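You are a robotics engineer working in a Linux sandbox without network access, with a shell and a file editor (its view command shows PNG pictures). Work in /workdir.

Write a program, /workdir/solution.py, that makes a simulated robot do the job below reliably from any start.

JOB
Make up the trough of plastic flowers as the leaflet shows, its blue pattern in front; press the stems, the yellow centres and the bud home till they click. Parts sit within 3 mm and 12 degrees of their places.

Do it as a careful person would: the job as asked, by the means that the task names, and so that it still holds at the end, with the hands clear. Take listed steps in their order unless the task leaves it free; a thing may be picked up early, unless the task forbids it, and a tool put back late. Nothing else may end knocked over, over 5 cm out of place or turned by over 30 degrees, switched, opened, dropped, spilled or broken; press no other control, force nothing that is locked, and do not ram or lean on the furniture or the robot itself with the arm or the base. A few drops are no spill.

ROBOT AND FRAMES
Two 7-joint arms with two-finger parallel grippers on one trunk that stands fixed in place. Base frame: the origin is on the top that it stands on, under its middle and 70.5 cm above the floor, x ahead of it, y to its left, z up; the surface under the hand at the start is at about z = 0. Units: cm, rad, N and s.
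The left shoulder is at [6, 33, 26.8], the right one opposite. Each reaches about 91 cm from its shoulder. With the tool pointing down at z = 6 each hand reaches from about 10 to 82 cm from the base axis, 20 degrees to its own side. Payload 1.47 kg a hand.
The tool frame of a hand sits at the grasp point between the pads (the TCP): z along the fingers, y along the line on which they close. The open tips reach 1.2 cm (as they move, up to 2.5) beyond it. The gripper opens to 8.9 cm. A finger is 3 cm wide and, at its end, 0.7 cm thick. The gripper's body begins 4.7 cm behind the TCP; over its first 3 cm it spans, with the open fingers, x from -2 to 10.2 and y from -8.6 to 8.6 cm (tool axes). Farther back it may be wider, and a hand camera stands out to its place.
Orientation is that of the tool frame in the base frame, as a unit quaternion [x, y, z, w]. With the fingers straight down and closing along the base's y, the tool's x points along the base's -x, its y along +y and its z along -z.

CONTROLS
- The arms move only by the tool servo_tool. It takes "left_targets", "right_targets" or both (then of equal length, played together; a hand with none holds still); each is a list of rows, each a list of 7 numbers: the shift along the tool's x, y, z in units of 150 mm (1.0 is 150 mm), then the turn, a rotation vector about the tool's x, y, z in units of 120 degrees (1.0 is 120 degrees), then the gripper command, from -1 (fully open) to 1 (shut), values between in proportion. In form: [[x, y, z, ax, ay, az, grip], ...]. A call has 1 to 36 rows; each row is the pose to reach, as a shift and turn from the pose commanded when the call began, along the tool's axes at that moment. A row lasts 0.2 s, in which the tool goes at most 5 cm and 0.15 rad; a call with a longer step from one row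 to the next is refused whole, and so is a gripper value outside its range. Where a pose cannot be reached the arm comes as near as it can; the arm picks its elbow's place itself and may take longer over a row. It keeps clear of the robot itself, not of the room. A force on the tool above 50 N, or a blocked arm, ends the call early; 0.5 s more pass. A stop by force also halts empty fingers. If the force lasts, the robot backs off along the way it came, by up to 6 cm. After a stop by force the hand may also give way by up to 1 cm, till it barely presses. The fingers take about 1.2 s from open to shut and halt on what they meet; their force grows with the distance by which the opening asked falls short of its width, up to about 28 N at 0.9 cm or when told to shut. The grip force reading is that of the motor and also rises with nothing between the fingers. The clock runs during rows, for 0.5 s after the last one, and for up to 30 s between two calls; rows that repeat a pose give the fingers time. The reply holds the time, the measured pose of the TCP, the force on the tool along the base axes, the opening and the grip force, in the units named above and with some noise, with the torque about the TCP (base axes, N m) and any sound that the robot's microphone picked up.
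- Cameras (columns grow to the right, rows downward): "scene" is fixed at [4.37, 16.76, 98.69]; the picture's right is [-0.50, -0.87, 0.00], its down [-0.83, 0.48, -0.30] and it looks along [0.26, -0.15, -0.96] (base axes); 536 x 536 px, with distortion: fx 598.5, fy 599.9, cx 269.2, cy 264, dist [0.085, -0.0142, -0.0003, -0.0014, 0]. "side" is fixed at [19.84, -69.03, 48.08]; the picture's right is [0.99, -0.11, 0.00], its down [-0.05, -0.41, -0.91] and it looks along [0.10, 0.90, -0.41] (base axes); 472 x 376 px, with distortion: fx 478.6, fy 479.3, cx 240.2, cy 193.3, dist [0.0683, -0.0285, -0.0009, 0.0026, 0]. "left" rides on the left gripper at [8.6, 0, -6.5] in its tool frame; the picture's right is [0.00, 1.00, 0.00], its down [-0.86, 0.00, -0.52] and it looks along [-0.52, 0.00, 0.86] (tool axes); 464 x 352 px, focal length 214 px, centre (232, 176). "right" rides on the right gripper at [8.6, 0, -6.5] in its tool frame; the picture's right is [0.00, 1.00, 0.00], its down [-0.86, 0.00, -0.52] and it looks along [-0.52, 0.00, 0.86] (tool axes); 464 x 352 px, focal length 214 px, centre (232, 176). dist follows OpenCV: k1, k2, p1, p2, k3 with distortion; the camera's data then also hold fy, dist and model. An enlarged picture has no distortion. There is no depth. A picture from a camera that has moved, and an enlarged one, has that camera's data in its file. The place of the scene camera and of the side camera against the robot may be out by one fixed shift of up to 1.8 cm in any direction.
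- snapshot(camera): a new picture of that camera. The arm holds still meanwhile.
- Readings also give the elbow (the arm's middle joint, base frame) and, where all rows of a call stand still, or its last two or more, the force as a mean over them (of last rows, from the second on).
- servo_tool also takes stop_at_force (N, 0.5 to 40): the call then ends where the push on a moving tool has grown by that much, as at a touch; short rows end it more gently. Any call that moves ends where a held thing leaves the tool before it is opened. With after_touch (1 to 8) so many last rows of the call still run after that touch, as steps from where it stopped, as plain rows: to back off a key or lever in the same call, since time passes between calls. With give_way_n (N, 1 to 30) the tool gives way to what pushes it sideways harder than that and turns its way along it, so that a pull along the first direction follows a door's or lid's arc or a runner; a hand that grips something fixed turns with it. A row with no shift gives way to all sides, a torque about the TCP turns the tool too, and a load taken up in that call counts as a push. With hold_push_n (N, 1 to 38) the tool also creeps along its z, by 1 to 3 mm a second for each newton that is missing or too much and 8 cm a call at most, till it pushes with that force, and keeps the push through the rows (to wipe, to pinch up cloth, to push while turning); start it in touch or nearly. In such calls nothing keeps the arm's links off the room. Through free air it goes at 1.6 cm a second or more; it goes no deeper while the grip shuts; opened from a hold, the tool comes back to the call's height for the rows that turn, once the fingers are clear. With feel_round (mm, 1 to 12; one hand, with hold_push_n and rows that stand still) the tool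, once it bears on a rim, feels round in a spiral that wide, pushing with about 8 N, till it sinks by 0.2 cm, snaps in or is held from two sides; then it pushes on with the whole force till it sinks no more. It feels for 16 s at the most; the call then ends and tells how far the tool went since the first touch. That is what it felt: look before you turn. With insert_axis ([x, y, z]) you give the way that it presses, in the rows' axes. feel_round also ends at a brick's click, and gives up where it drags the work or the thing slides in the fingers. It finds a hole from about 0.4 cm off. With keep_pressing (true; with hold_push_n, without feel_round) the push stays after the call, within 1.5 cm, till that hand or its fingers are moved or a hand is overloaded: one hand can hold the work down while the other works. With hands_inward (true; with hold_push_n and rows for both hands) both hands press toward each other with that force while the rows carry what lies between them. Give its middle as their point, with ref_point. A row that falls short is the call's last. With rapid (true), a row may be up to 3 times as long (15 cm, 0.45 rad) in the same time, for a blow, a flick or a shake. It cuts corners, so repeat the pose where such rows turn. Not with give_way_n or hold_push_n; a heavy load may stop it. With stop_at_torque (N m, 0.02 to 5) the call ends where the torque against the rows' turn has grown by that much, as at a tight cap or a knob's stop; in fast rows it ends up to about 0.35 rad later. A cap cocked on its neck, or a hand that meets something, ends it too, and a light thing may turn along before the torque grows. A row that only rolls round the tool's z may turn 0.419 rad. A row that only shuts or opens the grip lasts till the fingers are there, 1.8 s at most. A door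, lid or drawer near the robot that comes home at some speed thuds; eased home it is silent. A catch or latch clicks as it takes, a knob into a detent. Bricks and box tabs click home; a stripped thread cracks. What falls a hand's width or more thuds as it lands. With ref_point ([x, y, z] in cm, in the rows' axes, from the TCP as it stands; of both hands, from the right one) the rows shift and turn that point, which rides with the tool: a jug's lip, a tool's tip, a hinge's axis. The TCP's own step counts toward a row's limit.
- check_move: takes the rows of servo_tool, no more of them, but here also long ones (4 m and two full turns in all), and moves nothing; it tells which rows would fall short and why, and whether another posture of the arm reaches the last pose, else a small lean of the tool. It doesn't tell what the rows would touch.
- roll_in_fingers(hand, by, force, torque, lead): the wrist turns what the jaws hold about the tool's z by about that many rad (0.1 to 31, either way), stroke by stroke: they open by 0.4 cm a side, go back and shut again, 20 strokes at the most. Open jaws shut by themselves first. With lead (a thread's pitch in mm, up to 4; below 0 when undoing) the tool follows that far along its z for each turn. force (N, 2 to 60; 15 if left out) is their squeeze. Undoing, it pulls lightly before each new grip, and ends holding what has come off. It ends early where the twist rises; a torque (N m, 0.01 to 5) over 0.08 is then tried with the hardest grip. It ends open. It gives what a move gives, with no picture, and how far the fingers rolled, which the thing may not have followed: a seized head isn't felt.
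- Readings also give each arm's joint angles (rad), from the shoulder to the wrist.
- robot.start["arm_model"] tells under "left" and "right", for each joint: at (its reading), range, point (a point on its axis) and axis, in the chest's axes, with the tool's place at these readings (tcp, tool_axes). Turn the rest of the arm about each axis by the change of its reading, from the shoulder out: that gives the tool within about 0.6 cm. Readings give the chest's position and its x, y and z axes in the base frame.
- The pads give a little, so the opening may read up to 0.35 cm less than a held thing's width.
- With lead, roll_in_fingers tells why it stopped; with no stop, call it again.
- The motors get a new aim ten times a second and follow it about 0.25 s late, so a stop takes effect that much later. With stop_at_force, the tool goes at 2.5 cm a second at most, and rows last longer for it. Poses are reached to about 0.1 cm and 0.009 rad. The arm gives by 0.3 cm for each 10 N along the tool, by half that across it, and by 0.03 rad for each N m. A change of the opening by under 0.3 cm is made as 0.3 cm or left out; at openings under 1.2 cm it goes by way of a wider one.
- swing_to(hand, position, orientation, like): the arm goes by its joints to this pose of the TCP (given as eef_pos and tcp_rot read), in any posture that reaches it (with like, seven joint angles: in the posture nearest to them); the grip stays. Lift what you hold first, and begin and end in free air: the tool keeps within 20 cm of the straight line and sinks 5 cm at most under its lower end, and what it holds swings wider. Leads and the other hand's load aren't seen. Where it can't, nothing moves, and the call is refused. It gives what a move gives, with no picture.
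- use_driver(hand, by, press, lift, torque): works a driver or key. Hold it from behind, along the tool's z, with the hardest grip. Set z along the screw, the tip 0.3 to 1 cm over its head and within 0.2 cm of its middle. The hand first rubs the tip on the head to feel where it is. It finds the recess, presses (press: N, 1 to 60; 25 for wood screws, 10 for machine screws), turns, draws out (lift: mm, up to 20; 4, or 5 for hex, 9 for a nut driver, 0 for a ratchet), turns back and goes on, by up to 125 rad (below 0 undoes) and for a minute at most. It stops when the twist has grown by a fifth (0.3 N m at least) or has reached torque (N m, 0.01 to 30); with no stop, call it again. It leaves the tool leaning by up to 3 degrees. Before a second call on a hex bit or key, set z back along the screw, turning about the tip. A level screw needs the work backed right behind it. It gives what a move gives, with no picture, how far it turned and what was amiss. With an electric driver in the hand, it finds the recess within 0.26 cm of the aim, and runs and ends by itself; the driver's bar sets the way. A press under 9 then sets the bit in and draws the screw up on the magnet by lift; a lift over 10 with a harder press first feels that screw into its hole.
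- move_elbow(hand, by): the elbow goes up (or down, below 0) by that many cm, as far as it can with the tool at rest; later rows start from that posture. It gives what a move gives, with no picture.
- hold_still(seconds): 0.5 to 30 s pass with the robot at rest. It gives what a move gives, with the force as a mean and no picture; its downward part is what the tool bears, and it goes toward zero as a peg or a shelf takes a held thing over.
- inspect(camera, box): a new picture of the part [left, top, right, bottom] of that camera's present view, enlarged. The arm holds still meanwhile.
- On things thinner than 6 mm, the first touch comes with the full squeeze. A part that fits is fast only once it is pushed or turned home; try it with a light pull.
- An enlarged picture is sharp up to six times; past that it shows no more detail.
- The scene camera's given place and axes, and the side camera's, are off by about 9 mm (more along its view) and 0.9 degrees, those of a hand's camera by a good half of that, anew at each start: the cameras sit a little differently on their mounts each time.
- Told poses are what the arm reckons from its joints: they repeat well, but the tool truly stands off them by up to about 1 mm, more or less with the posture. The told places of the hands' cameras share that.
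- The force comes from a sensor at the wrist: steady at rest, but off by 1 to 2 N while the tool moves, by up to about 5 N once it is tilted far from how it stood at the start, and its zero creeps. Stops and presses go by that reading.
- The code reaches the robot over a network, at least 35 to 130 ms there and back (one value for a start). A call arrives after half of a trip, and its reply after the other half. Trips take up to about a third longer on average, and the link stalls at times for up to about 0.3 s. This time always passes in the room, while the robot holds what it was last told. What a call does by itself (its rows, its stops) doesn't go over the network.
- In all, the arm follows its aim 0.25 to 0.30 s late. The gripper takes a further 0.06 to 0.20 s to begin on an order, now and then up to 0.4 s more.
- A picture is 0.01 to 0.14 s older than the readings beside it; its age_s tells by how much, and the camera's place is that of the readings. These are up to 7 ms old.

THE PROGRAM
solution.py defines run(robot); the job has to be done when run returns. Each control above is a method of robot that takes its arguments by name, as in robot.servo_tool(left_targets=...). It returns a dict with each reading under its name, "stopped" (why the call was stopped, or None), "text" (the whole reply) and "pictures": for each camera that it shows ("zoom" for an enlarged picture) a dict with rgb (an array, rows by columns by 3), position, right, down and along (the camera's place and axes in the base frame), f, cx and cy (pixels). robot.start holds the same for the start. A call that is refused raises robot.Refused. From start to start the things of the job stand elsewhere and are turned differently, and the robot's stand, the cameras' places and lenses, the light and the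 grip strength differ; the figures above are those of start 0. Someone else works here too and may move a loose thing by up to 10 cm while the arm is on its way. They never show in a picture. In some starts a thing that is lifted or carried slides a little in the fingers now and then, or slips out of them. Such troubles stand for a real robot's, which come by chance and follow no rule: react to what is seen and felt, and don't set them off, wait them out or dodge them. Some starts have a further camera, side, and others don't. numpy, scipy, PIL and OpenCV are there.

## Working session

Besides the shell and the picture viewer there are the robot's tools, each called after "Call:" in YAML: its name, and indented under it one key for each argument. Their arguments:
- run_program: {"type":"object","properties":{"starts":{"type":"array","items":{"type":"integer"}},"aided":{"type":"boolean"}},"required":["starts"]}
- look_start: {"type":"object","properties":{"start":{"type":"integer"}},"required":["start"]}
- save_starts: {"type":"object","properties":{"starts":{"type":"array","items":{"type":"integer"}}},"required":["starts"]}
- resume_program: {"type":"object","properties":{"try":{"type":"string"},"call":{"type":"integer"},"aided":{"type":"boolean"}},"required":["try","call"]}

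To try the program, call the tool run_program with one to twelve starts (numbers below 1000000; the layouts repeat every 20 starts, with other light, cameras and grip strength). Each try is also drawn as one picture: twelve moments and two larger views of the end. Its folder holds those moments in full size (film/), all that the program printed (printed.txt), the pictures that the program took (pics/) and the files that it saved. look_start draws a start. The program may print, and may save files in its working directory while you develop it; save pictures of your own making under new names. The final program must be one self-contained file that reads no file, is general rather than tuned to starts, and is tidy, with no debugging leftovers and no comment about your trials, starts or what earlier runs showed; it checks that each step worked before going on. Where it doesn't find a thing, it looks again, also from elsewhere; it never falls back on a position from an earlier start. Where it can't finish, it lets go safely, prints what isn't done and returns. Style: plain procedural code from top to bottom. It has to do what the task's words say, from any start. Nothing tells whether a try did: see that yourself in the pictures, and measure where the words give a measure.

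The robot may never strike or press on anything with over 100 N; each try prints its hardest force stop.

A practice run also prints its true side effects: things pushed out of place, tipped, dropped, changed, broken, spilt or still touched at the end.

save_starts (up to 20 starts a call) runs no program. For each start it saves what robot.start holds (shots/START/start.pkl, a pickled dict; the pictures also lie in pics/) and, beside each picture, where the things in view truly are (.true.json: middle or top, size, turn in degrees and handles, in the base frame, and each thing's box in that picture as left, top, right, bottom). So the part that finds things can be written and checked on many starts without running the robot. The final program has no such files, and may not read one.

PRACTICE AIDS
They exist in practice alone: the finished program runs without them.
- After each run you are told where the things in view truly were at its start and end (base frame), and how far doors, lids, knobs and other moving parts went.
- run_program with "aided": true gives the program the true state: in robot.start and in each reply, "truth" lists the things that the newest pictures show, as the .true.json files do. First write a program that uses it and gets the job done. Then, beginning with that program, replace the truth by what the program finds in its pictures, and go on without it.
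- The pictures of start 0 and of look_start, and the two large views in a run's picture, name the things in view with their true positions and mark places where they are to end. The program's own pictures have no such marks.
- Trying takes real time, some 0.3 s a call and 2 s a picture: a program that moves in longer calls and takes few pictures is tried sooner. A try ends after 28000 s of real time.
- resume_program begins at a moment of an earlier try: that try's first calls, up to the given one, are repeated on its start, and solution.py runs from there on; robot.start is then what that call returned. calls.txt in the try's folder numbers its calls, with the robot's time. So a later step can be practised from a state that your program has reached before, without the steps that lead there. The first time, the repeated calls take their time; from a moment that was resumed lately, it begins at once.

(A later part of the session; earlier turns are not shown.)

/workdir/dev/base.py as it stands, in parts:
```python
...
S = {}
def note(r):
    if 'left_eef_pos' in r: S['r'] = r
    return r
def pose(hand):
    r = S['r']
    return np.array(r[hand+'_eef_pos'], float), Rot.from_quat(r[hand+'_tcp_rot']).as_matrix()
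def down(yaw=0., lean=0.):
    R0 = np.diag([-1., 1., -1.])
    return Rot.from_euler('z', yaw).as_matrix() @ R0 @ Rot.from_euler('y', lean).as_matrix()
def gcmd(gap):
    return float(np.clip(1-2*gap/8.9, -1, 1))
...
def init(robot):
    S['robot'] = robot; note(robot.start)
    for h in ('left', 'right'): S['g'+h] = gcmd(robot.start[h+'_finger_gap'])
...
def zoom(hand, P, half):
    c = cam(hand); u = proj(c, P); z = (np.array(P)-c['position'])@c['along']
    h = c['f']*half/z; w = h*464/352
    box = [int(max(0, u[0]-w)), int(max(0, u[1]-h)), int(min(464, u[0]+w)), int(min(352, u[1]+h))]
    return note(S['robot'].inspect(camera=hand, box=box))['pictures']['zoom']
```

View /workdir/dev/v.png

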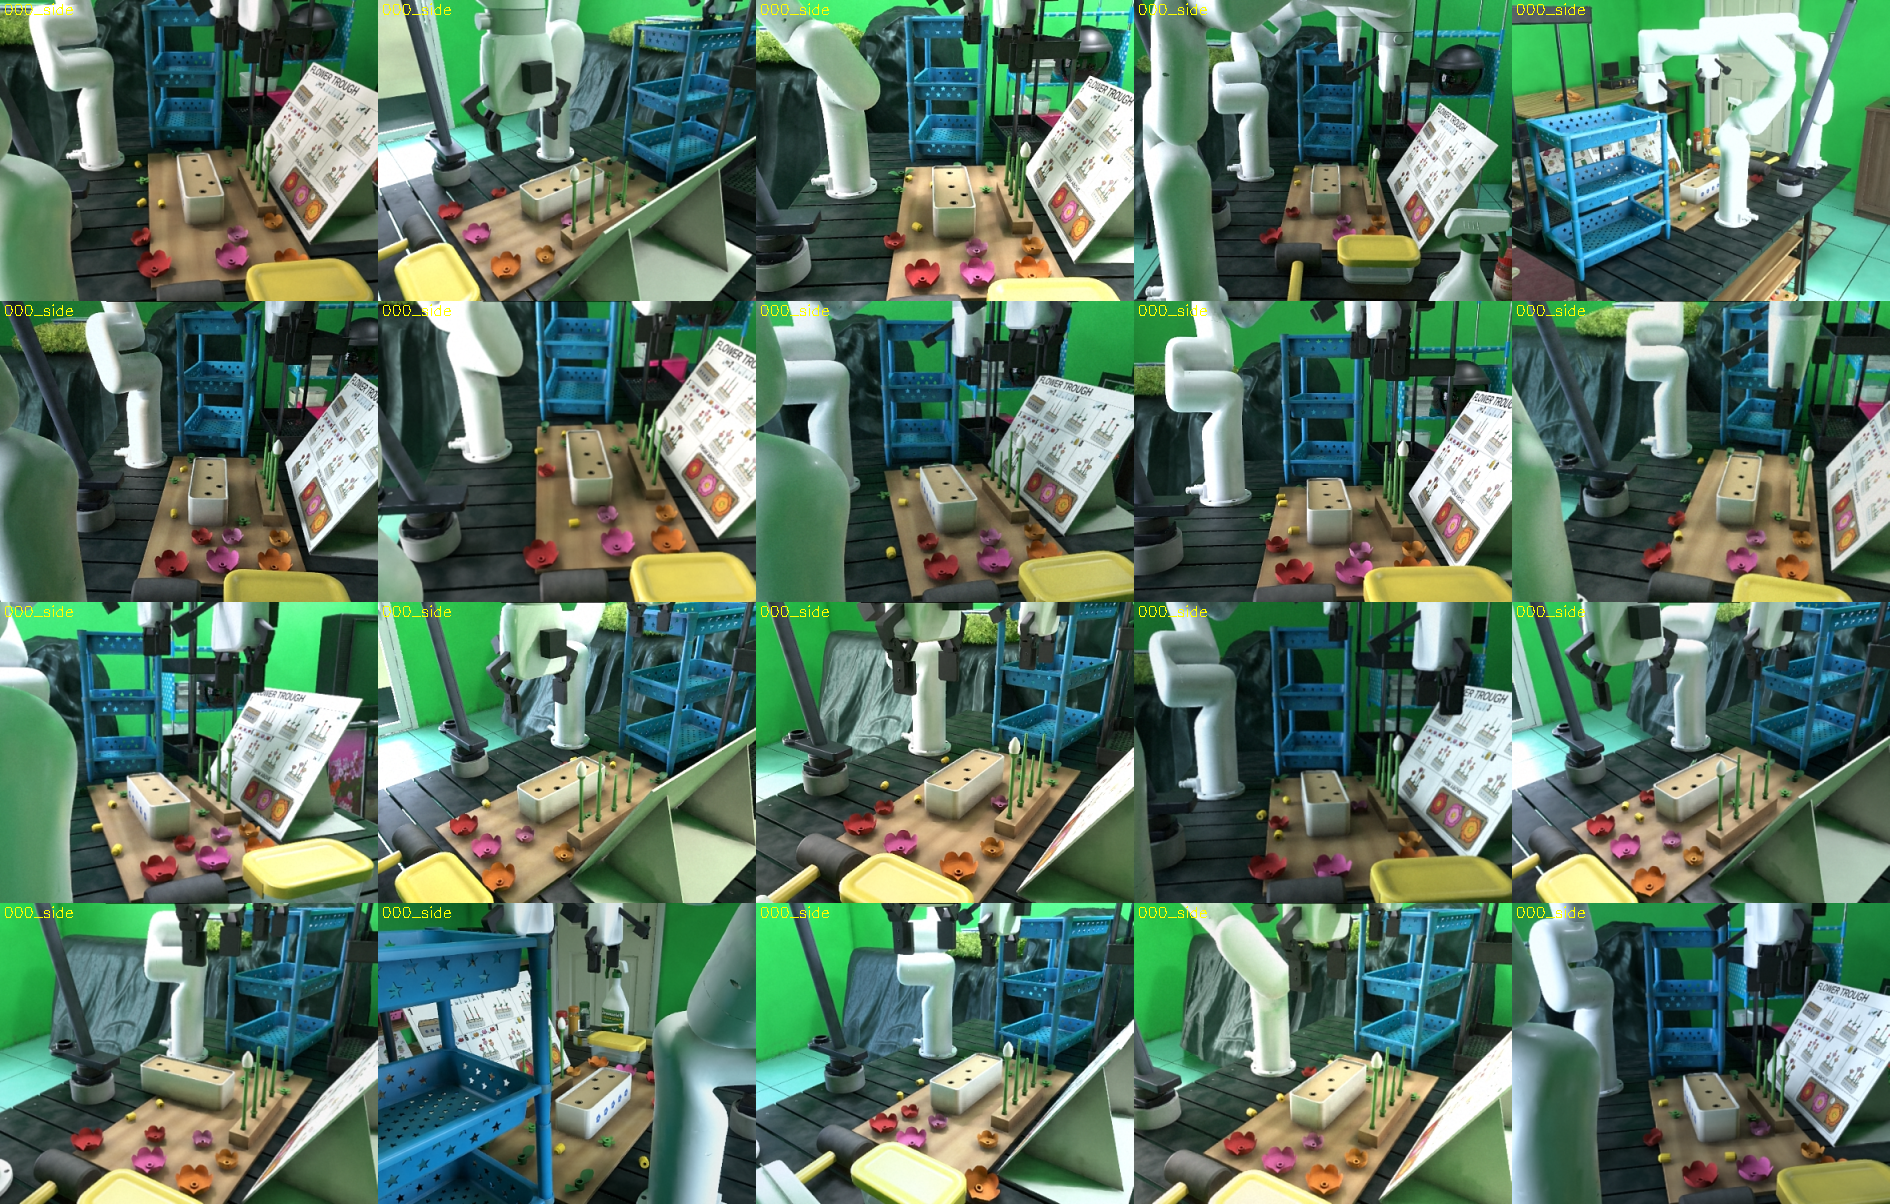

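```bash
cd /workdir; cat >> dev/base.py <<'E'
LOG = []
def keep(tag, pic, hand):
    r = S['r']
    d = dict(pic); d['tag'] = tag; d['hand'] = hand
    d['read'] = {k: v for k, v in r.items() if k not in ('pictures', 'text', 'truth', 'arm_model')}
    LOG.append(d)
def dump():
    pickle.dump(LOG, open('log.pkl', 'wb'))
def settle(t=0.5):
    return note(S['robot'].hold_still(seconds=t))
def shot(tag, hand, P, half):
    keep(tag, zoom(hand, P, half), hand)
def full(tag, hand):
    keep(tag, note(S['robot'].snapshot(camera=hand))['pictures'][hand], hand)
def turn(hand, p, yaw, lean=0., gap=None, hold=3):
    p0, R0 = pose(hand)
    y0, l0 = S.get('yl'+hand, (0., 0.))
    p = np.array(p, float)
    if gap is not None: S['g'+hand] = gcmd(gap)
    n = max(1, int(np.ceil(max(np.linalg.norm(p-p0)/4., np.hypot(yaw-y0, lean-l0)/7.8))))
    k0 = 0
    while k0 < n:
        pc, Rc = pose(hand); rows = []
        for k in range(k0+1, min(n, k0+20)+1):
            f = k/n
            R = down(np.radians(y0+(yaw-y0)*f), np.radians(l0+(lean-l0)*f))
            rows.append(list(Rc.T@(p0+(p-p0)*f-pc)/15)+list(Rot.from_matrix(Rc.T@R).as_rotvec()/np.radians(120))+[S['g'+hand]])
        k0 += len(rows)
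        r = note(S['robot'].servo_tool(**{hand+'_targets': rows+[rows[-1]]*hold}))
        if r['stopped']: print('STOP', hand, r['stopped'])
    S['yl'+hand] = (yaw, lean)
    e = np.linalg.norm(pose(hand)[0]-p)
    if e > 0.2: print('short', hand, p, yaw, lean, e, r['text'][-300:])
    return r
def aim(hand, P, dist, yaw, lean, up=0., hold=3):
    R = down(np.radians(yaw), np.radians(lean))
    a = np.radians(31.2+up)
    return turn(hand, np.array(P)-R@([8.6, 0, -6.5]+dist*np.array([-np.sin(a), 0, np.cos(a)])), yaw, lean, hold=hold)
E
cat > dev/t3.py <<'E'
def run(robot):
    init(robot); t=time.time()
    H=[[30.5,15.5,7],[30.5,8,7],[30.5,0.5,7],[33,4.3,7]]
    turn('right',[25,-30,30],-90)
    for hand,sg in (('left',1),('right',-1)):
        for yaw,lean,d,up in ((10,0,30,-10),(60,0,30,0),(120,15,28,-10),(180,0,26,-15),(180,25,28,0),(180,-10,34,10),(240,0,30,-5),(270,10,36,0)):
            aim(hand,[30.5,8,7],d+4,yaw*sg,lean,up)
            full('calfull',hand)
            for k,P in enumerate(H): shot(f'cal{k}',hand,P,1.6)
            print(hand,yaw,lean,S['r'][hand+'_eef_pos'],S['r'][hand+'_joint angles'],S['r']['time'],time.time()-t)
        if hand=='left': turn('left',[30,33,36],180)
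    turn('right',[28,-22,36],-90,70)
    turn('left',[28,12,32],180)
    for yaw in (180,90,135):
        turn('left',[28,12,32],yaw)
        for gap in (8.9,4,1.5,0):
            turn('left',[28,12,32],yaw,gap=gap,hold=8)
            shot(f'hand{yaw}_{gap}','right',[28,12,33],5)
            if gap in (8.9,0): shot(f'handall{yaw}_{gap}','right',[28,12,40],13)
            if yaw==180: full(f'own{gap}','left')
    print(time.time()-t)
    dump()
E
cat dev/base.py dev/t3.py > solution.py
```

```text
(no output)
```

Call:
run_program:
  starts: [0]

```text
start 0: the program ran to its end; ended at 112 s after 138 calls; force stops 0; side effects: none; picture: runs/008_start0/film.png
truly, at the start (base frame, cm): white flower trough middle [30.5, 8.0, 4.2], turned -90.0 degrees; leaf pair middle [26.8, 32.0, 1.7], turned -34.0 degrees; green calyx middle [17.7, 18.4, 0.6], turned -109.0 degrees; large red petal cup middle [19.7, -15.1, 2.0], turned 63.0 degrees; small red petal cup middle [17.5, -5.8, 1.1], turned -162.0 degrees; leaf pair middle [33.5, 30.5, 1.7], turned -90.0 degrees; green calyx middle [38.6, 14.6, 1.4], turned 44.0 degrees; large pink petal cup middle [33.5, -14.8, 2.0], turned -90.0 degrees; small pink petal cup middle [36.1, -8.1, 1.8], turned -5.0 degrees; leaf pair middle [42.5, 30.5, 1.7], turned -90.0 degrees; green calyx middle [44.1, 20.6, 1.4], turned -63.0 degrees; large orange petal cup middle [43.4, -17.5, 2.0], turned 9.0 degrees; small orange petal cup middle [44.3, -4.6, 1.8], turned 23.0 degrees; short green stem middle [44.0, 10.5, 6.7], turned 0.0 degrees; yellow flower centre middle [16.3, 27.9, 0.8], turned -163.0 degrees; long green stem middle [44.0, 5.5, 9.7], turned 0.0 degrees
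truly, at the end (base frame, cm): white flower trough middle [30.5, 8.0, 4.2], turned -90.0 degrees; leaf pair middle [26.8, 32.0, 1.7], turned -34.0 degrees; green calyx middle [17.7, 18.4, 0.6], turned -109.0 degrees; large red petal cup middle [19.7, -15.1, 2.0], turned 63.0 degrees; small red petal cup middle [17.5, -5.8, 1.1], turned -162.0 degrees; leaf pair middle [33.5, 30.5, 1.7], turned -90.0 degrees; green calyx middle [38.6, 14.6, 1.4], turned 44.0 degrees; large pink petal cup middle [33.5, -14.8, 2.0], turned -90.0 degrees; small pink petal cup middle [36.1, -8.1, 1.8], turned -5.0 degrees; leaf pair middle [42.5, 30.5, 1.7], turned -90.0 degrees; green calyx middle [44.1, 20.6, 1.4], turned -63.0 degrees; large orange petal cup middle [43.4, -17.5, 2.0], turned 9.0 degrees; small orange petal cup middle [44.3, -4.6, 1.8], turned 23.0 degrees; short green stem middle [44.0, 10.5, 6.7], turned 0.0 degrees; yellow flower centre middle [16.3, 27.9, 0.8], turned -163.0 degrees; long green stem middle [44.0, 5.5, 9.7], turned 0.0 degrees
left 10 0 [26.89, 7.36, 32.2] [1.086, -0.513, -0.152, 2.244, -0.079, 1.405, -2.0] 5.8 6.484812259674072
left 60 0 [25.97, 0.22, 29.64] [0.965, -0.321, 0.049, 2.168, 0.021, 1.295, -1.087] 9.2 10.01466417312622
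left 120 15 [28.94, 10.64, 30.27] [0.698, -0.768, 0.014, 2.541, 0.108, 1.122, -0.374] 12.8 13.783880949020386
left 180 0 [30.23, 8.01, 29.31] [0.401, -0.475, 0.328, 2.279, 0.15, 1.318, 0.653] 16.4 17.67923641204834
left 180 25 [28.88, 8.06, 29.35] [0.424, -0.806, 0.492, 2.564, 0.04, 1.016, 0.822] 19.3 21.144665956497192
left 180 -10 [50.57, 7.99, 25.86] [0.223, 0.262, 0.293, 1.613, 0.005, 1.433, 0.515] 22.5 24.97036123275757
left 240 0 [33.68, 13.59, 30.93] [0.175, -0.515, 0.34, 2.257, 0.173, 1.379, 1.487] 26.1 28.952407360076904
left 270 10 [30.49, 15.16, 36.46] [0.035, -0.583, 0.49, 2.098, 0.105, 1.644, 2.018] 29.1 32.02784323692322
right 10 0 [26.95, 8.6, 32.17] [0.976, -0.047, 0.126, 1.826, 0.005, 1.363, -1.859] 37.0 43.295719146728516
right 60 0 [26.06, 15.84, 29.57] [1.028, 0.175, 0.168, 1.635, -0.024, 1.339, -0.904] 40.4 47.22540521621704
right 120 15 [28.86, 5.18, 30.39] [0.934, -0.321, 0.087, 2.229, 0.04, 0.967, -0.042] 44.0 52.914947509765625
right 180 0 [30.21, 8.04, 29.25] [0.819, -0.009, 0.218, 1.866, 0.003, 1.285, 1.035] 47.6 56.99424934387207
right 180 25 [28.93, 8.02, 29.33] [0.867, -0.162, 0.347, 2.1, -0.405, 1.075, 1.384] 50.4 60.66573357582092
right 180 -10 [50.54, 7.97, 25.9] [0.604, 0.616, 0.155, 1.084, 0.028, 1.573, 0.733] 53.8 64.6543824672699
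right 240 0 [33.74, 2.45, 31.03] [0.738, -0.099, 0.162, 1.913, 0.012, 1.328, 1.948] 57.4 69.2412965297699
right 270 10 [30.49, 0.96, 36.43] [0.742, -0.068, 0.248, 1.702, -0.075, 1.655, 2.552] 60.4 73.17519545555115
127.15070867538452
```

```bash
cd /workdir; d=$(ls -d runs/* | tail -1); ls $d; cat $d/printed.txt
```

```text
calls.txt
film
film.png
log.pkl
pics
printed.txt
solution.py
left 10 0 [26.89, 7.36, 32.2] [1.086, -0.513, -0.152, 2.244, -0.079, 1.405, -2.0] 5.8 6.484812259674072
left 60 0 [25.97, 0.22, 29.64] [0.965, -0.321, 0.049, 2.168, 0.021, 1.295, -1.087] 9.2 10.01466417312622
left 120 15 [28.94, 10.64, 30.27] [0.698, -0.768, 0.014, 2.541, 0.108, 1.122, -0.374] 12.8 13.783880949020386
left 180 0 [30.23, 8.01, 29.31] [0.401, -0.475, 0.328, 2.279, 0.15, 1.318, 0.653] 16.4 17.67923641204834
left 180 25 [28.88, 8.06, 29.35] [0.424, -0.806, 0.492, 2.564, 0.04, 1.016, 0.822] 19.3 21.144665956497192
left 180 -10 [50.57, 7.99, 25.86] [0.223, 0.262, 0.293, 1.613, 0.005, 1.433, 0.515] 22.5 24.97036123275757
left 240 0 [33.68, 13.59, 30.93] [0.175, -0.515, 0.34, 2.257, 0.173, 1.379, 1.487] 26.1 28.952407360076904
left 270 10 [30.49, 15.16, 36.46] [0.035, -0.583, 0.49, 2.098, 0.105, 1.644, 2.018] 29.1 32.02784323692322
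right 10 0 [26.95, 8.6, 32.17] [0.976, -0.047, 0.126, 1.826, 0.005, 1.363, -1.859] 37.0 43.295719146728516
right 60 0 [26.06, 15.84, 29.57] [1.028, 0.175, 0.168, 1.635, -0.024, 1.339, -0.904] 40.4 47.22540521621704
right 120 15 [28.86, 5.18, 30.39] [0.934, -0.321, 0.087, 2.229, 0.04, 0.967, -0.042] 44.0 52.914947509765625
right 180 0 [30.21, 8.04, 29.25] [0.819, -0.009, 0.218, 1.866, 0.003, 1.285, 1.035] 47.6 56.99424934387207
right 180 25 [28.93, 8.02, 29.33] [0.867, -0.162, 0.347, 2.1, -0.405, 1.075, 1.384] 50.4 60.66573357582092
right 180 -10 [50.54, 7.97, 25.9] [0.604, 0.616, 0.155, 1.084, 0.028, 1.573, 0.733] 53.8 64.6543824672699
right 240 0 [33.74, 2.45, 31.03] [0.738, -0.099, 0.162, 1.913, 0.012, 1.328, 1.948] 57.4 69.2412965297699
right 270 10 [30.49, 0.96, 36.43] [0.742, -0.068, 0.248, 1.702, -0.075, 1.655, 2.552] 60.4 73.17519545555115
127.15070867538452
```

```bash
cd /workdir; cat > dev/ml.py <<'E'
import sys,re,pickle,cv2,numpy as np
# usage: ml.py log.pkl regex out cols scale
L=pickle.load(open(sys.argv[1],'rb')); pat=sys.argv[2]; out=sys.argv[3]; cols=int(sys.argv[4]); sc=float(sys.argv[5])
gam=float(sys.argv[6]) if len(sys.argv)>6 else 1
ims=[]
for i,d in enumerate(L):
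    if not re.match(pat,d['tag']): continue
    im=(255*(d['rgb'][:,:,::-1]/255.)**gam).astype(np.uint8)
    im=cv2.resize(im,None,fx=sc,fy=sc,interpolation=cv2.INTER_CUBIC if sc>1 else cv2.INTER_AREA)
    cv2.putText(im,f"{i} {d['tag']}",(3,14),0,0.5,(0,255,255),1); ims.append(im)
H=max(i.shape[0] for i in ims);W=max(i.shape[1] for i in ims)
ims=[np.pad(i,((0,H-i.shape[0]),(0,W-i.shape[1]),(0,0))) for i in ims]
while len(ims)%cols: ims.append(ims[0]*0)
cv2.imwrite(out,np.vstack([np.hstack(ims[j:j+cols]) for j in range(0,len(ims),cols)]))
E
python3 dev/ml.py runs/008_start0/log.pkl 'hand|own' dev/v.png 4 1 0.6
python3 - <<'E'
import pickle,numpy as np
from scipy.spatial.transform import Rotation as Rot
np.set_printoptions(precision=4,suppress=True,linewidth=200)
L=pickle.load(open('runs/008_start0/log.pkl','rb'))
for d in L:
    if d['tag'] not in('cal0','cal3'): continue
    h=d['hand'];r=d['read'];R=Rot.from_quat(r[h+'_tcp_rot']).as_matrix()
    print(h,d['tag'],R.T@(d['position']-r[h+'_eef_pos']),R.T@d['along'],R.T@d['right'],d['f'],d['cx'],d['cy'],d['rgb'].shape,d['position'])
E
```

```text
left cal0 [ 8.6602 -0.0876 -6.5845] [-0.5169 -0.0014  0.8561] [-0.0007  0.9999  0.0013] 3415.3 -504.0 672.0 (352, 464, 3) [18.35  5.77 38.75]
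left cal3 [ 8.6602 -0.0876 -6.5845] [-0.5169 -0.0013  0.8561] [-0.0008  1.      0.0011] 3415.3 648.0 624.0 (352, 464, 3) [18.35  5.77 38.75]
left cal0 [ 8.7062  0.0112 -6.6186] [-0.5155 -0.001   0.8568] [-0.0012  1.      0.0005] 3415.3 -88.0 -320.0 (352, 464, 3) [21.65 -7.32 36.28]
left cal3 [ 8.7062  0.0112 -6.6186] [-0.5156 -0.0011  0.8568] [-0.0013  1.      0.0004] 3415.3 672.0 360.0 (352, 464, 3) [21.65 -7.32 36.28]
left cal0 [ 8.6661  0.0375 -6.5663] [-0.5149  0.0004  0.8573] [-0.0015  1.     -0.0014] 3415.3 632.0 104.0 (352, 464, 3) [32.26  4.86 38.86]
left cal3 [ 8.6661  0.0375 -6.5663] [-0.515   0.0005  0.8572] [-0.0015  1.     -0.0014] 3301.5 278.4 1243.2 (352, 464, 3) [32.26  4.86 38.86]
left cal0 [ 8.6266  0.0152 -6.5656] [-0.5177  0.0022  0.8555] [ 0.0013  1.     -0.0017] 3130.7 1046.0 1012.0 (352, 464, 3) [38.83  7.93 35.91]
left cal3 [ 8.6366  0.0151 -6.5656] [-0.5178  0.0022  0.8555] [ 0.0012  1.     -0.0018] 3001.3 -168.7 1251.6 (352, 464, 3) [38.84  7.93 35.91]
left cal0 [ 8.6643  0.0612 -6.5365] [-0.5166  0.0012  0.8563] [ 0.0003  1.     -0.0012] 3415.3 1048.0 200.0 (352, 464, 3) [34.    8.06 38.92]
left cal3 [ 8.6642  0.0712 -6.5365] [-0.5167  0.0011  0.8562] [ 0.0002  1.     -0.0012] 3415.3 -152.0 464.0 (352, 464, 3) [34.    8.05 38.92]
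left cal0 [ 8.5795  0.0534 -6.5775] [-0.5161  0.0019  0.8566] [ 0.0009  1.     -0.0015] 3415.3 920.0 -416.0 (352, 464, 3) [60.16  7.92 30.85]
left cal3 [ 8.5777  0.0533 -6.5873] [-0.5159  0.002   0.8566] [ 0.0009  1.     -0.0016] 3415.3 -120.0 -280.0 (352, 464, 3) [60.16  7.92 30.86]
left cal0 [ 8.5544  0.0233 -6.5997] [-0.5183  0.0011  0.8553] [-0.0004  1.     -0.0016] 3266.8 629.9 1101.9 (352, 464, 3) [38.  21.  37.5]
left cal3 [ 8.5545  0.0233 -6.5897] [-0.5184  0.0011  0.8552] [-0.0005  1.     -0.0015] 3415.3 -168.0 312.0 (352, 464, 3) [38.   21.   37.49]
left cal0 [ 8.5792 -0.0106 -6.5834] [-0.5176  0.0017  0.8556] [-0.0001  1.     -0.0021] 3415.3 248.0 832.0 (352, 464, 3) [30.47 22.48 44.42]
left cal3 [ 8.5792 -0.0106 -6.5834] [-0.5176  0.0016  0.8556] [-0.0001  1.     -0.002 ] 3415.3 40.0 -96.0 (352, 464, 3) [30.47 22.48 44.42]
right cal0 [ 8.6159  0.0889 -6.4572] [-0.517  -0.0013  0.8559] [-0.0005  1.      0.0012] 3415.3 -536.0 936.0 (352, 464, 3) [18.48 10.25 38.61]
right cal3 [ 8.6258  0.0871 -6.4572] [-0.517  -0.0013  0.8559] [-0.0004  1.      0.0013] 3415.3 544.0 512.0 (352, 464, 3) [18.47 10.25 38.61]
right cal0 [ 8.6944  0.032  -6.4423] [-0.5198 -0.0003  0.8543] [-0.0005  1.     -0.0001] 3266.8 -165.9 765.2 (352, 464, 3) [21.72 23.35 36.04]
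right cal3 [ 8.6893  0.0407 -6.4424] [-0.5199 -0.0002  0.8543] [-0.0005  1.     -0.0001] 3415.3 216.0 -184.0 (352, 464, 3) [21.73 23.35 36.04]
right cal0 [ 8.6983 -0.077  -6.4403] [-0.5177  0.0019  0.8556] [ 0.0009  1.     -0.0016] 3266.8 660.5 1484.5 (352, 464, 3) [32.18 11.   38.89]
right cal3 [ 8.6983 -0.077  -6.4403] [-0.5177  0.0019  0.8556] [ 0.0009  1.     -0.0016] 3415.3 -184.0 584.0 (352, 464, 3) [32.18 11.   38.89]
right cal0 [ 8.65   -0.1129 -6.4598] [-0.5166  0.0022  0.8562] [ 0.0008  1.     -0.002 ] 3130.7 1046.0 1026.7 (352, 464, 3) [38.86  8.14 35.71]
right cal3 [ 8.65   -0.1129 -6.4598] [-0.5166  0.0022  0.8562] [ 0.0009  1.     -0.002 ] 3001.3 -168.7 1265.7 (352, 464, 3) [38.86  8.14 35.71]
right cal0 [ 8.6378 -0.0992 -6.448 ] [-0.5167  0.0016  0.8563] [-0.0005  1.     -0.0021] 3415.3 1048.0 184.0 (352, 464, 3) [34.04  8.18 38.82]
right cal3 [ 8.6378 -0.0992 -6.448 ] [-0.5167  0.0017  0.8563] [-0.0004  1.     -0.0022] 3415.3 -152.0 448.0 (352, 464, 3) [34.04  8.18 38.82]
right cal0 [ 8.628  -0.0859 -6.4743] [-0.516   0.0014  0.8566] [-0.0018  1.     -0.0027] 3415.3 920.0 -416.0 (352, 464, 3) [60.15  8.04 30.8 ]
right cal3 [ 8.628  -0.0859 -6.4743] [-0.5159  0.0013  0.8566] [-0.0017  1.     -0.0026] 3415.3 -120.0 -280.0 (352, 464, 3) [60.15  8.04 30.8 ]
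right cal0 [ 8.5463 -0.053  -6.4519] [-0.5153  0.0009  0.857 ] [0.0017 1.     0.    ] 3415.3 576.0 -64.0 (352, 464, 3) [38.01 -4.92 37.52]
right cal3 [ 8.5463 -0.053  -6.4519] [-0.5154  0.0008  0.857 ] [0.0018 1.     0.0001] 3415.3 272.0 904.0 (352, 464, 3) [38.01 -4.92 37.52]
right cal0 [ 8.5403  0.0145 -6.4576] [-0.5169 -0.0011  0.8561] [0.0006 1.     0.0017] 3415.3 256.0 -368.0 (352, 464, 3) [30.56 -6.31 44.29]
right cal3 [ 8.5403  0.0145 -6.4576] [-0.5169 -0.0011  0.8561] [0.0007 1.     0.0017] 3415.3 480.0 496.0 (352, 464, 3) [30.56 -6.31 44.29]
```

View /workdir/dev/v.png

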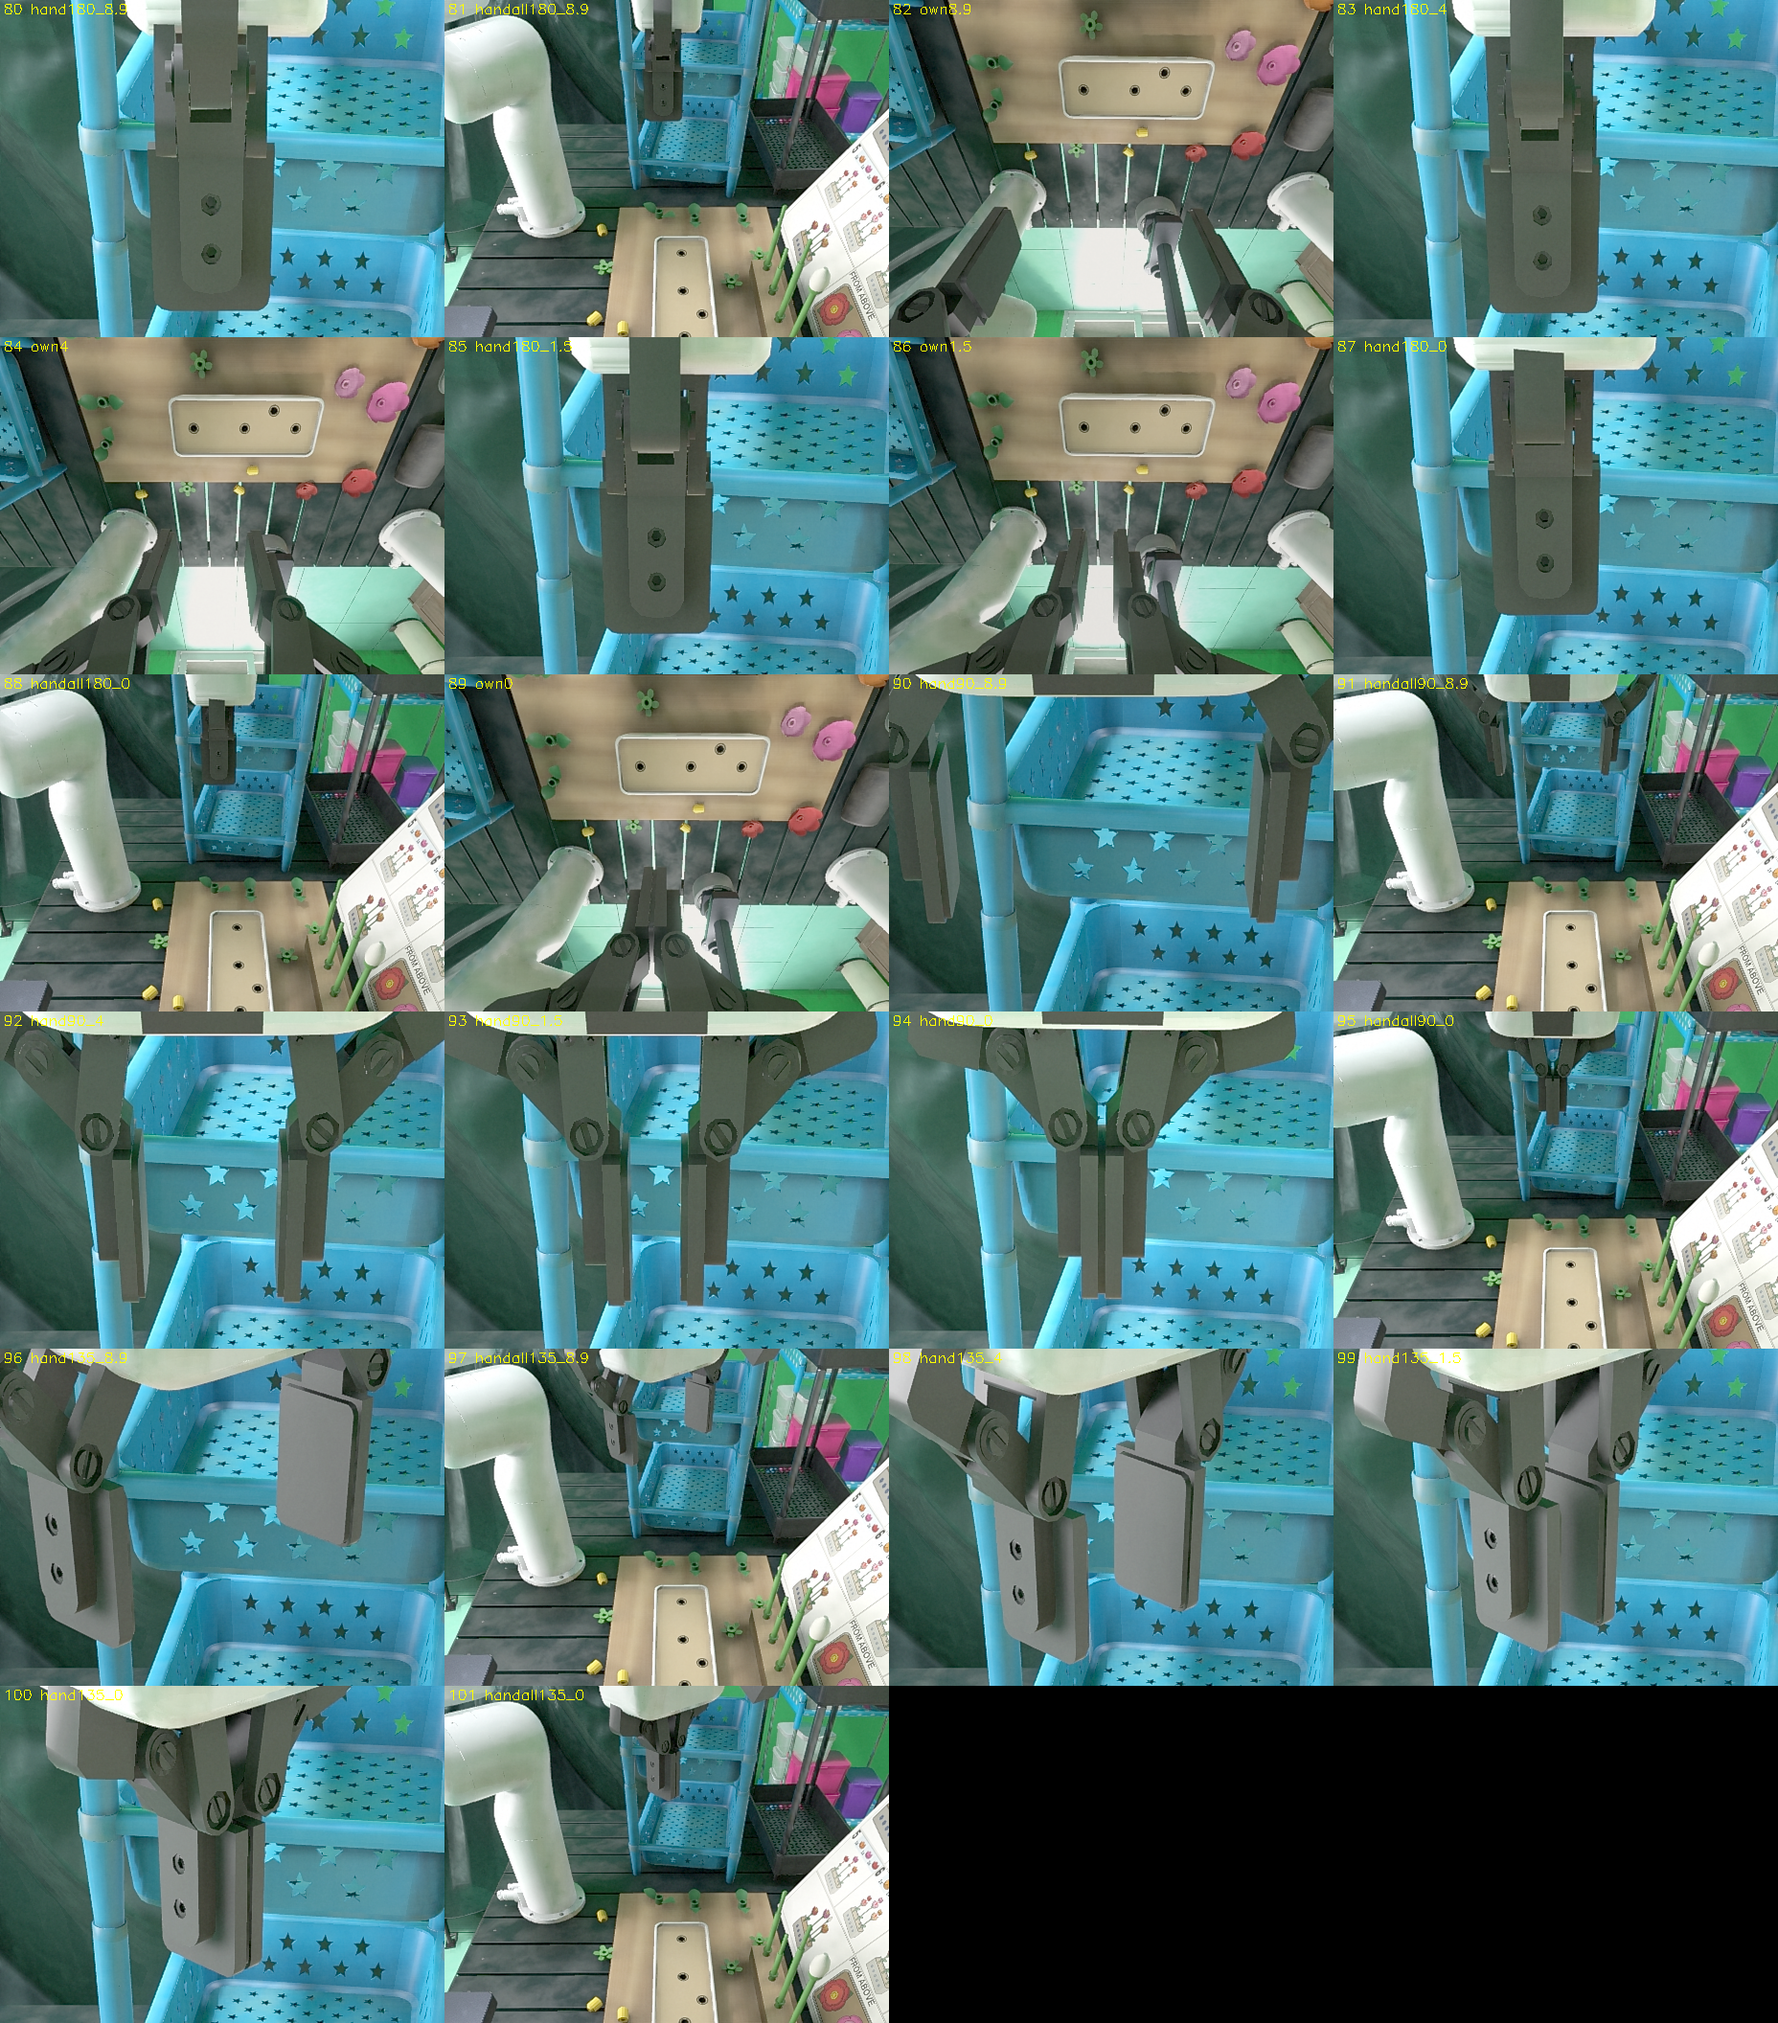

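```bash
cd /workdir; python3 dev/ml.py runs/008_start0/log.pkl 'cal[03]' dev/v.png 8 0.5; cat > dev/ba.py <<'E'
import pickle,numpy as np,cv2
from scipy.spatial.transform import Rotation as Rot
from scipy.optimize import least_squares
from scipy import ndimage as ni
np.set_printoptions(precision=3,suppress=True,linewidth=200)
L=pickle.load(open('runs/008_start0/log.pkl','rb'))
obs=[]
for d in L:
    if d['tag'] not in('cal0','cal1','cal2','cal3'): continue
    g=cv2.GaussianBlur(d['rgb'][:,:,0].astype(np.float32),(0,0),1.5)
    bg=np.median(g); m=ni.binary_fill_holes(g<0.62*bg)
    lab,n=ni.label(m); best=None
    for k in range(1,n+1):
        c=max(cv2.findContours((lab==k).astype(np.uint8),0,1)[0],key=len)
        if len(c)<200: continue
        e=cv2.fitEllipse(c)
        if abs(np.pi*e[1][0]*e[1][1]/4/(lab==k).sum()-1)<0.04 and c.min()>0 and c[:,0,0].max()<463 and c[:,0,1].max()<351: best=e
    if best is None: print('miss',d['tag']); continue
    obs.append((d,int(d['tag'][3]),np.array(best[0])+0.5,best[1]))
a=np.radians(31.15);s,c=np.sin(a),np.cos(a)
M=np.array([[0,1,0],[-c,0,-s],[-s,0,c]]).T
def frame(d,mode):
    Rc=np.array([d['right'],d['down'],d['along']]).T
    if mode=='cam': return d['position'],Rc
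    h=d['hand'];r=d['read'];R=Rot.from_quat(r[h+'_tcp_rot']).as_matrix()
    if mode=='tcp': return r[h+'_eef_pos']+R@[8.63,0,-6.52],R@M
    if mode=='mix': return r[h+'_eef_pos']+Rc@M.T@[8.63,0,-6.52],Rc
for hands in (['left'],['right'],['left','right']):
  for mode in('cam','tcp','mix'):
    O=[o for o in obs if o[0]['hand'] in hands]
    def res(x):
        out=[]
        for d,k,u,_ in O:
            j=12+6*hands.index(d['hand'])
            p,R=frame(d,mode); p=p+R@x[j:j+3]; R=R@Rot.from_rotvec(x[j+3:j+6]).as_matrix()
            q=R.T@(x[3*k:3*k+3]-p)
            out+=list((q[:2]/q[2]-(u-[d['cx'],d['cy']])/d['f'])*q[2]*10)
        return np.array(out)
    x0=np.r_[np.ravel([[30.5,15.5,7],[30.5,8,7],[30.5,0.5,7],[33,4.3,7]]),np.zeros(6*len(hands))]
    r=least_squares(res,x0)
    print(hands,mode,'rms mm',np.sqrt(np.mean(r.fun**2)).round(3),r.x[:12]);
    for j in range(len(hands)): print('   ',M@r.x[12+6*j:15+6*j],np.degrees(r.x[15+6*j:18+6*j]))
    if mode=='cam' and len(hands)==2: print(r.fun.reshape(-1,2)[:].T); np.save('dev/cal0.npy',r.x)
print([round(o[3][1]/o[0]['f']*((np.array([30.5,8,7])-o[0]['position'])@o[0]['along']),3) for o in obs if o[1]==1])
E
python3 dev/ba.py
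```

```text
miss cal3
miss cal3
['left'] cam rms mm 0.104 [30.564 15.338  7.05  30.539  7.814  7.072 30.517  0.292  7.089 32.937  3.791  7.09 ]
    [-0.137  0.599 -0.192] [-0.289  0.195 -0.317]
['left'] tcp rms mm 0.155 [30.554 15.433  6.885 30.553  7.933  6.904 30.553  0.431  6.93  32.954  3.93   6.917]
    [-0.179  0.368  0.016] [-0.284  0.587 -0.356]
['left'] mix rms mm 0.133 [30.556 15.401  6.919 30.555  7.885  6.935 30.555  0.368  6.954 32.961  3.876  6.96 ]
    [-0.094  0.567 -0.048] [-0.402  0.253 -0.485]
['right'] cam rms mm 0.12 [30.563 15.574  6.975 30.564  8.069  6.971 30.565  0.568  6.976 32.963  4.068  6.995]
    [-0.548  0.447  0.88 ] [-0.203 -0.086 -0.054]
['right'] tcp rms mm 0.131 [30.54  15.551  7.016 30.533  8.038  7.001 30.526  0.522  6.99  32.937  4.026  6.976]
    [-0.477  0.334  0.9  ] [-0.291  0.086  0.056]
['right'] mix rms mm 0.095 [30.554 15.507  6.952 30.555  7.997  6.955 30.556  0.488  6.963 32.958  3.993  6.966]
    [-0.517  0.302  0.951] [-0.248  0.145  0.015]
['left', 'right'] cam rms mm 0.808 [30.571 15.453  7.01  30.561  7.942  7.018 30.552  0.431  7.024 32.953  3.934  7.064]
    [-0.395  0.139 -0.165] [ 0.104  0.886 -0.156]
    [-0.833  0.834  0.582] [ 0.426 -0.674 -0.227]
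[[ 1.475  1.701  1.628  1.565  0.593  0.691  0.882  0.777 -0.1   -0.066 -0.289 -0.049 -0.821 -0.48  -0.636 -0.456 -0.967 -0.673 -0.781 -0.761 -1.362 -0.815 -0.661  0.077  0.079  0.026  0.053 -0.209
  -0.156 -0.12  -0.144 -1.881 -1.763 -1.278 -1.604 -1.383 -1.099 -0.803 -1.119  0.554  0.133  0.033 -0.002  1.231  0.591  0.499  0.378  1.116  0.697  0.816  0.815  0.97   0.894  1.213  0.14   0.037
  -0.072 -0.038  0.195  0.21   0.223  0.297]
 [ 0.113  0.254  0.305  0.441  1.22   1.08   0.987  1.25   1.131  0.849  1.011  1.005 -0.559 -0.69  -0.713 -0.53   0.207 -0.127 -0.477 -0.253  0.972  0.355 -0.219 -1.555 -1.297 -1.11  -1.133 -0.99
  -0.72  -0.314 -0.493  0.392  0.3    0.048  0.292  0.611  0.544  0.537  0.885  1.304  0.867  0.971  1.043 -0.348 -0.175 -0.073  0.    -0.902 -0.494 -0.093 -0.219 -0.141  0.464  1.014 -0.816 -1.004
  -1.12  -0.907 -0.35  -0.772 -0.964 -0.896]]
['left', 'right'] tcp rms mm 0.371 [30.55  15.491  6.956 30.546  7.984  6.954 30.543  0.476  6.958 32.946  3.978  6.958]
    [-0.285  0.235 -0.086] [-0.085  0.776 -0.268]
    [-0.59   0.545  0.883] [-0.076 -0.241 -0.075]
['left', 'right'] mix rms mm 0.369 [30.558 15.453  6.937 30.559  7.94   6.945 30.56   0.428  6.955 32.96   3.936  6.974]
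    [-0.205  0.386 -0.072] [-0.23   0.522 -0.398]
    [-0.644  0.497  0.85 ] [ 0.029 -0.153 -0.097]
[np.float64(1.578), np.float64(1.578), np.float64(1.599), np.float64(1.585), np.float64(1.577), np.float64(1.56), np.float64(1.575), np.float64(1.575), np.float64(1.621), np.float64(1.622), np.float64(1.646), np.float64(1.636), np.float64(1.624), np.float64(1.602), np.float64(1.616), np.float64(1.606)]
```

View /workdir/dev/v.png

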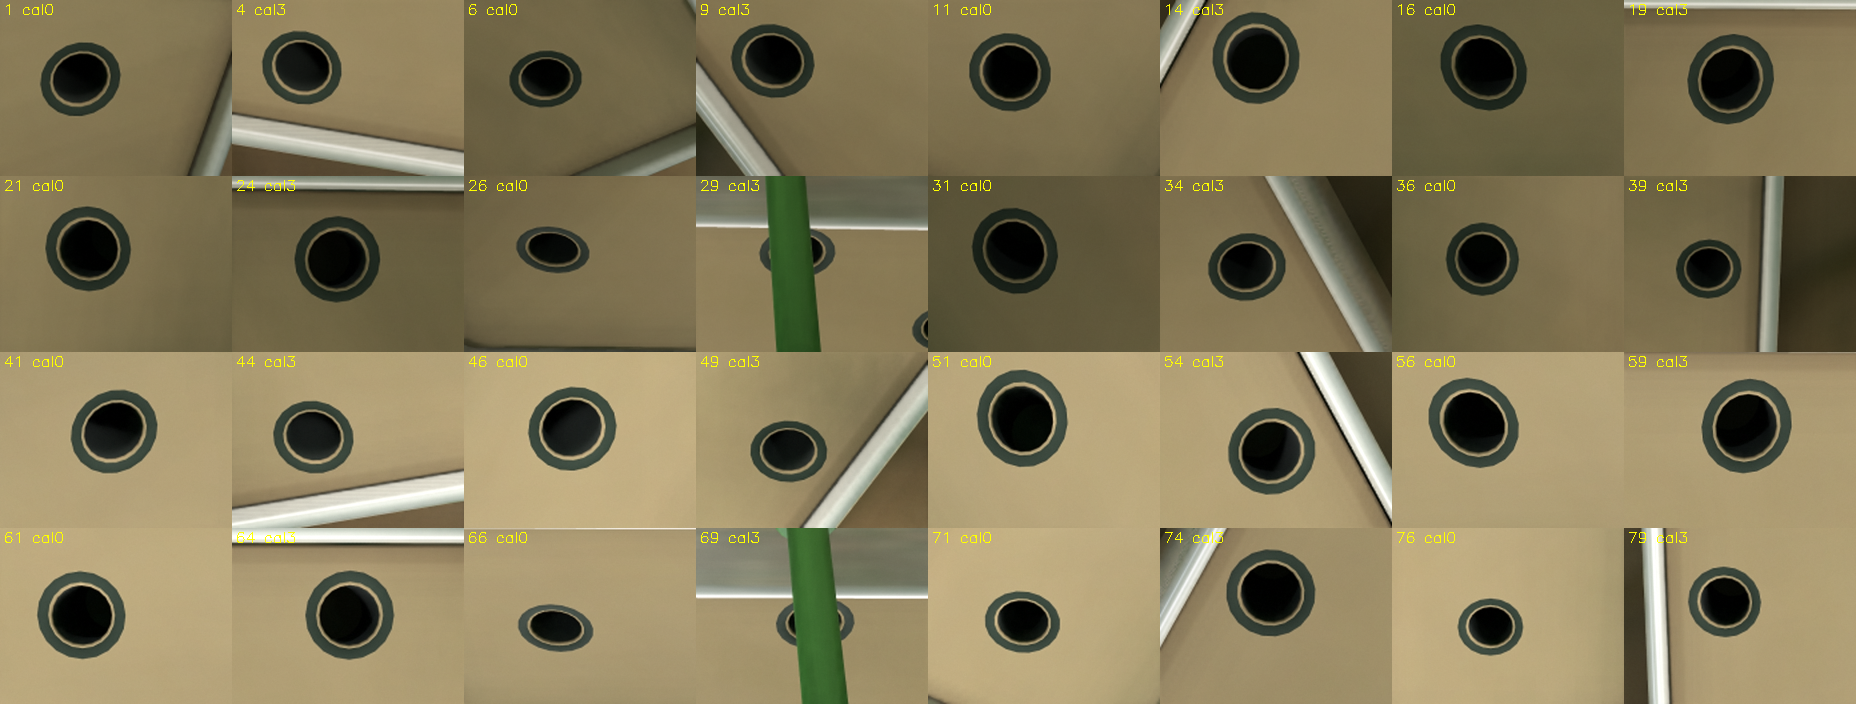

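```bash
cd /workdir; cat >> dev/base.py <<'E'
def tip(gap):
    a = np.arcsin(np.clip((3.5465-(8.89-gap)/2)/5.5, -1, 1))
    return 1.2+5.5*np.cos(a)-4.2039
def brief(tag, hand):
    r = S['r']
    extra = [l for l in r['text'].split('\n') if not l.startswith(('left_', 'right_', 'chest', 'time', 'left joints', 'right joints'))]
    print(tag, 't', r['time'], r[hand+'_eef_pos'], 'F', r[hand+'_contact_force'], 'T', r[hand+'_torque'], 'gap', r[hand+'_finger_gap'], r[hand+'_grasp_force'], r['stopped'], extra)
def go(hand, p, gap=None, hold=3):
    return turn(hand, p, *S.get('yl'+hand, (0., 0.)), gap=gap, hold=hold)
def fine(hand, p):
    go(hand, p); go(hand, p)
def shift(hand, d, step=0.3, hold=0, **kw):
    p0, R0 = pose(hand); d = R0.T@np.array(d, float)
    n = min(36-hold, max(1, int(np.ceil(np.linalg.norm(d)/step))))
    rows = [list(d*k/n/15)+[0, 0, 0, S['g'+hand]] for k in range(1, n+1)]
    return note(S['robot'].servo_tool(**{hand+'_targets': rows+[rows[-1]]*hold}, **kw))
def grip(hand, gap, n=2):
    S['g'+hand] = gcmd(gap)
    return note(S['robot'].servo_tool(**{hand+'_targets': [[0]*6+[S['g'+hand]]]*n}))
E
cat > dev/t4.py <<'E'
def run(robot):
    init(robot); t=time.time(); L='left'; Rr='right'
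    turn(Rr,[28,-28,40],-90,80)
    turn(L,[24,22,30],180)
    for yaw in (180,90):
        turn(L,[24,14,26],yaw,gap=8.9 if yaw==180 else 1.5,hold=8)
        full(f'body{yaw}',Rr); shot(f'body{yaw}',Rr,[24,14,36],16)
    turn(L,[22,24,20],180)
    for gap in (0,4):
        go(L,[22,24,5],gap=gap,hold=8); shift(L,[0,0,-3],step=0.1,stop_at_force=3); brief(f'touch {tip(gap):.2f}',L); settle(); brief('',L)
        go(L,[22,24,6])
    turn(L,[30,20,32],270,gap=3)
    turn(Rr,[30,-18,17],-90,75)
    for name,y,top,ty in (('long',5.5,18.6,8),('med',15.5,15.6,0.5),('short',10.5,12.6,15.5)):
        yaw=270 if name!='short' else 270
        turn(L,[44,y,30],yaw,gap=3)
        fine(L,[44.03,y-0.04,top-5.5+2.45]); grip(L,0); brief('grip',L)
        shift(L,[0,0,5],step=0.5,stop_at_force=15); brief('lift',L)
        go(L,[44,y,top+12]); go(L,[30.5,ty,top+12])
        full(name,L)
        ln=top-0.8
        zt=top+12-2.45+5.5
        for zz in (zt-ln+1.5,zt-ln+4.5,zt-6): shot(name,L,[30.5,ty,zz],2); shot(name,Rr,[30.5,ty,zz],2)
        fine(L,[30.55,ty-0.07,7.4+ln-5.5+2.45]); brief('hover',L)
        shot(name+'h',L,[30.5,ty,7.3],2); shot(name+'h',Rr,[30.5,ty,7.3],2)
        shift(L,[0,0,-5],step=0.15,stop_at_force=3); brief('touch',L)
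        for k in range(14):
            shift(L,[0,0,-0.1],hold=2); brief('  push',L)
            if S['r']['left_contact_force'][2]>36: break
        shot(name+'in',Rr,[30.5,ty,8],3)
        grip(L,3); brief('open',L)
        go(L,[30.5,ty,32])
        shot(name+'out',Rr,[30.5,ty,14],8)
    print(time.time()-t)
    dump()
E
cat dev/base.py dev/t4.py > solution.py
```

```text
(no output)
```

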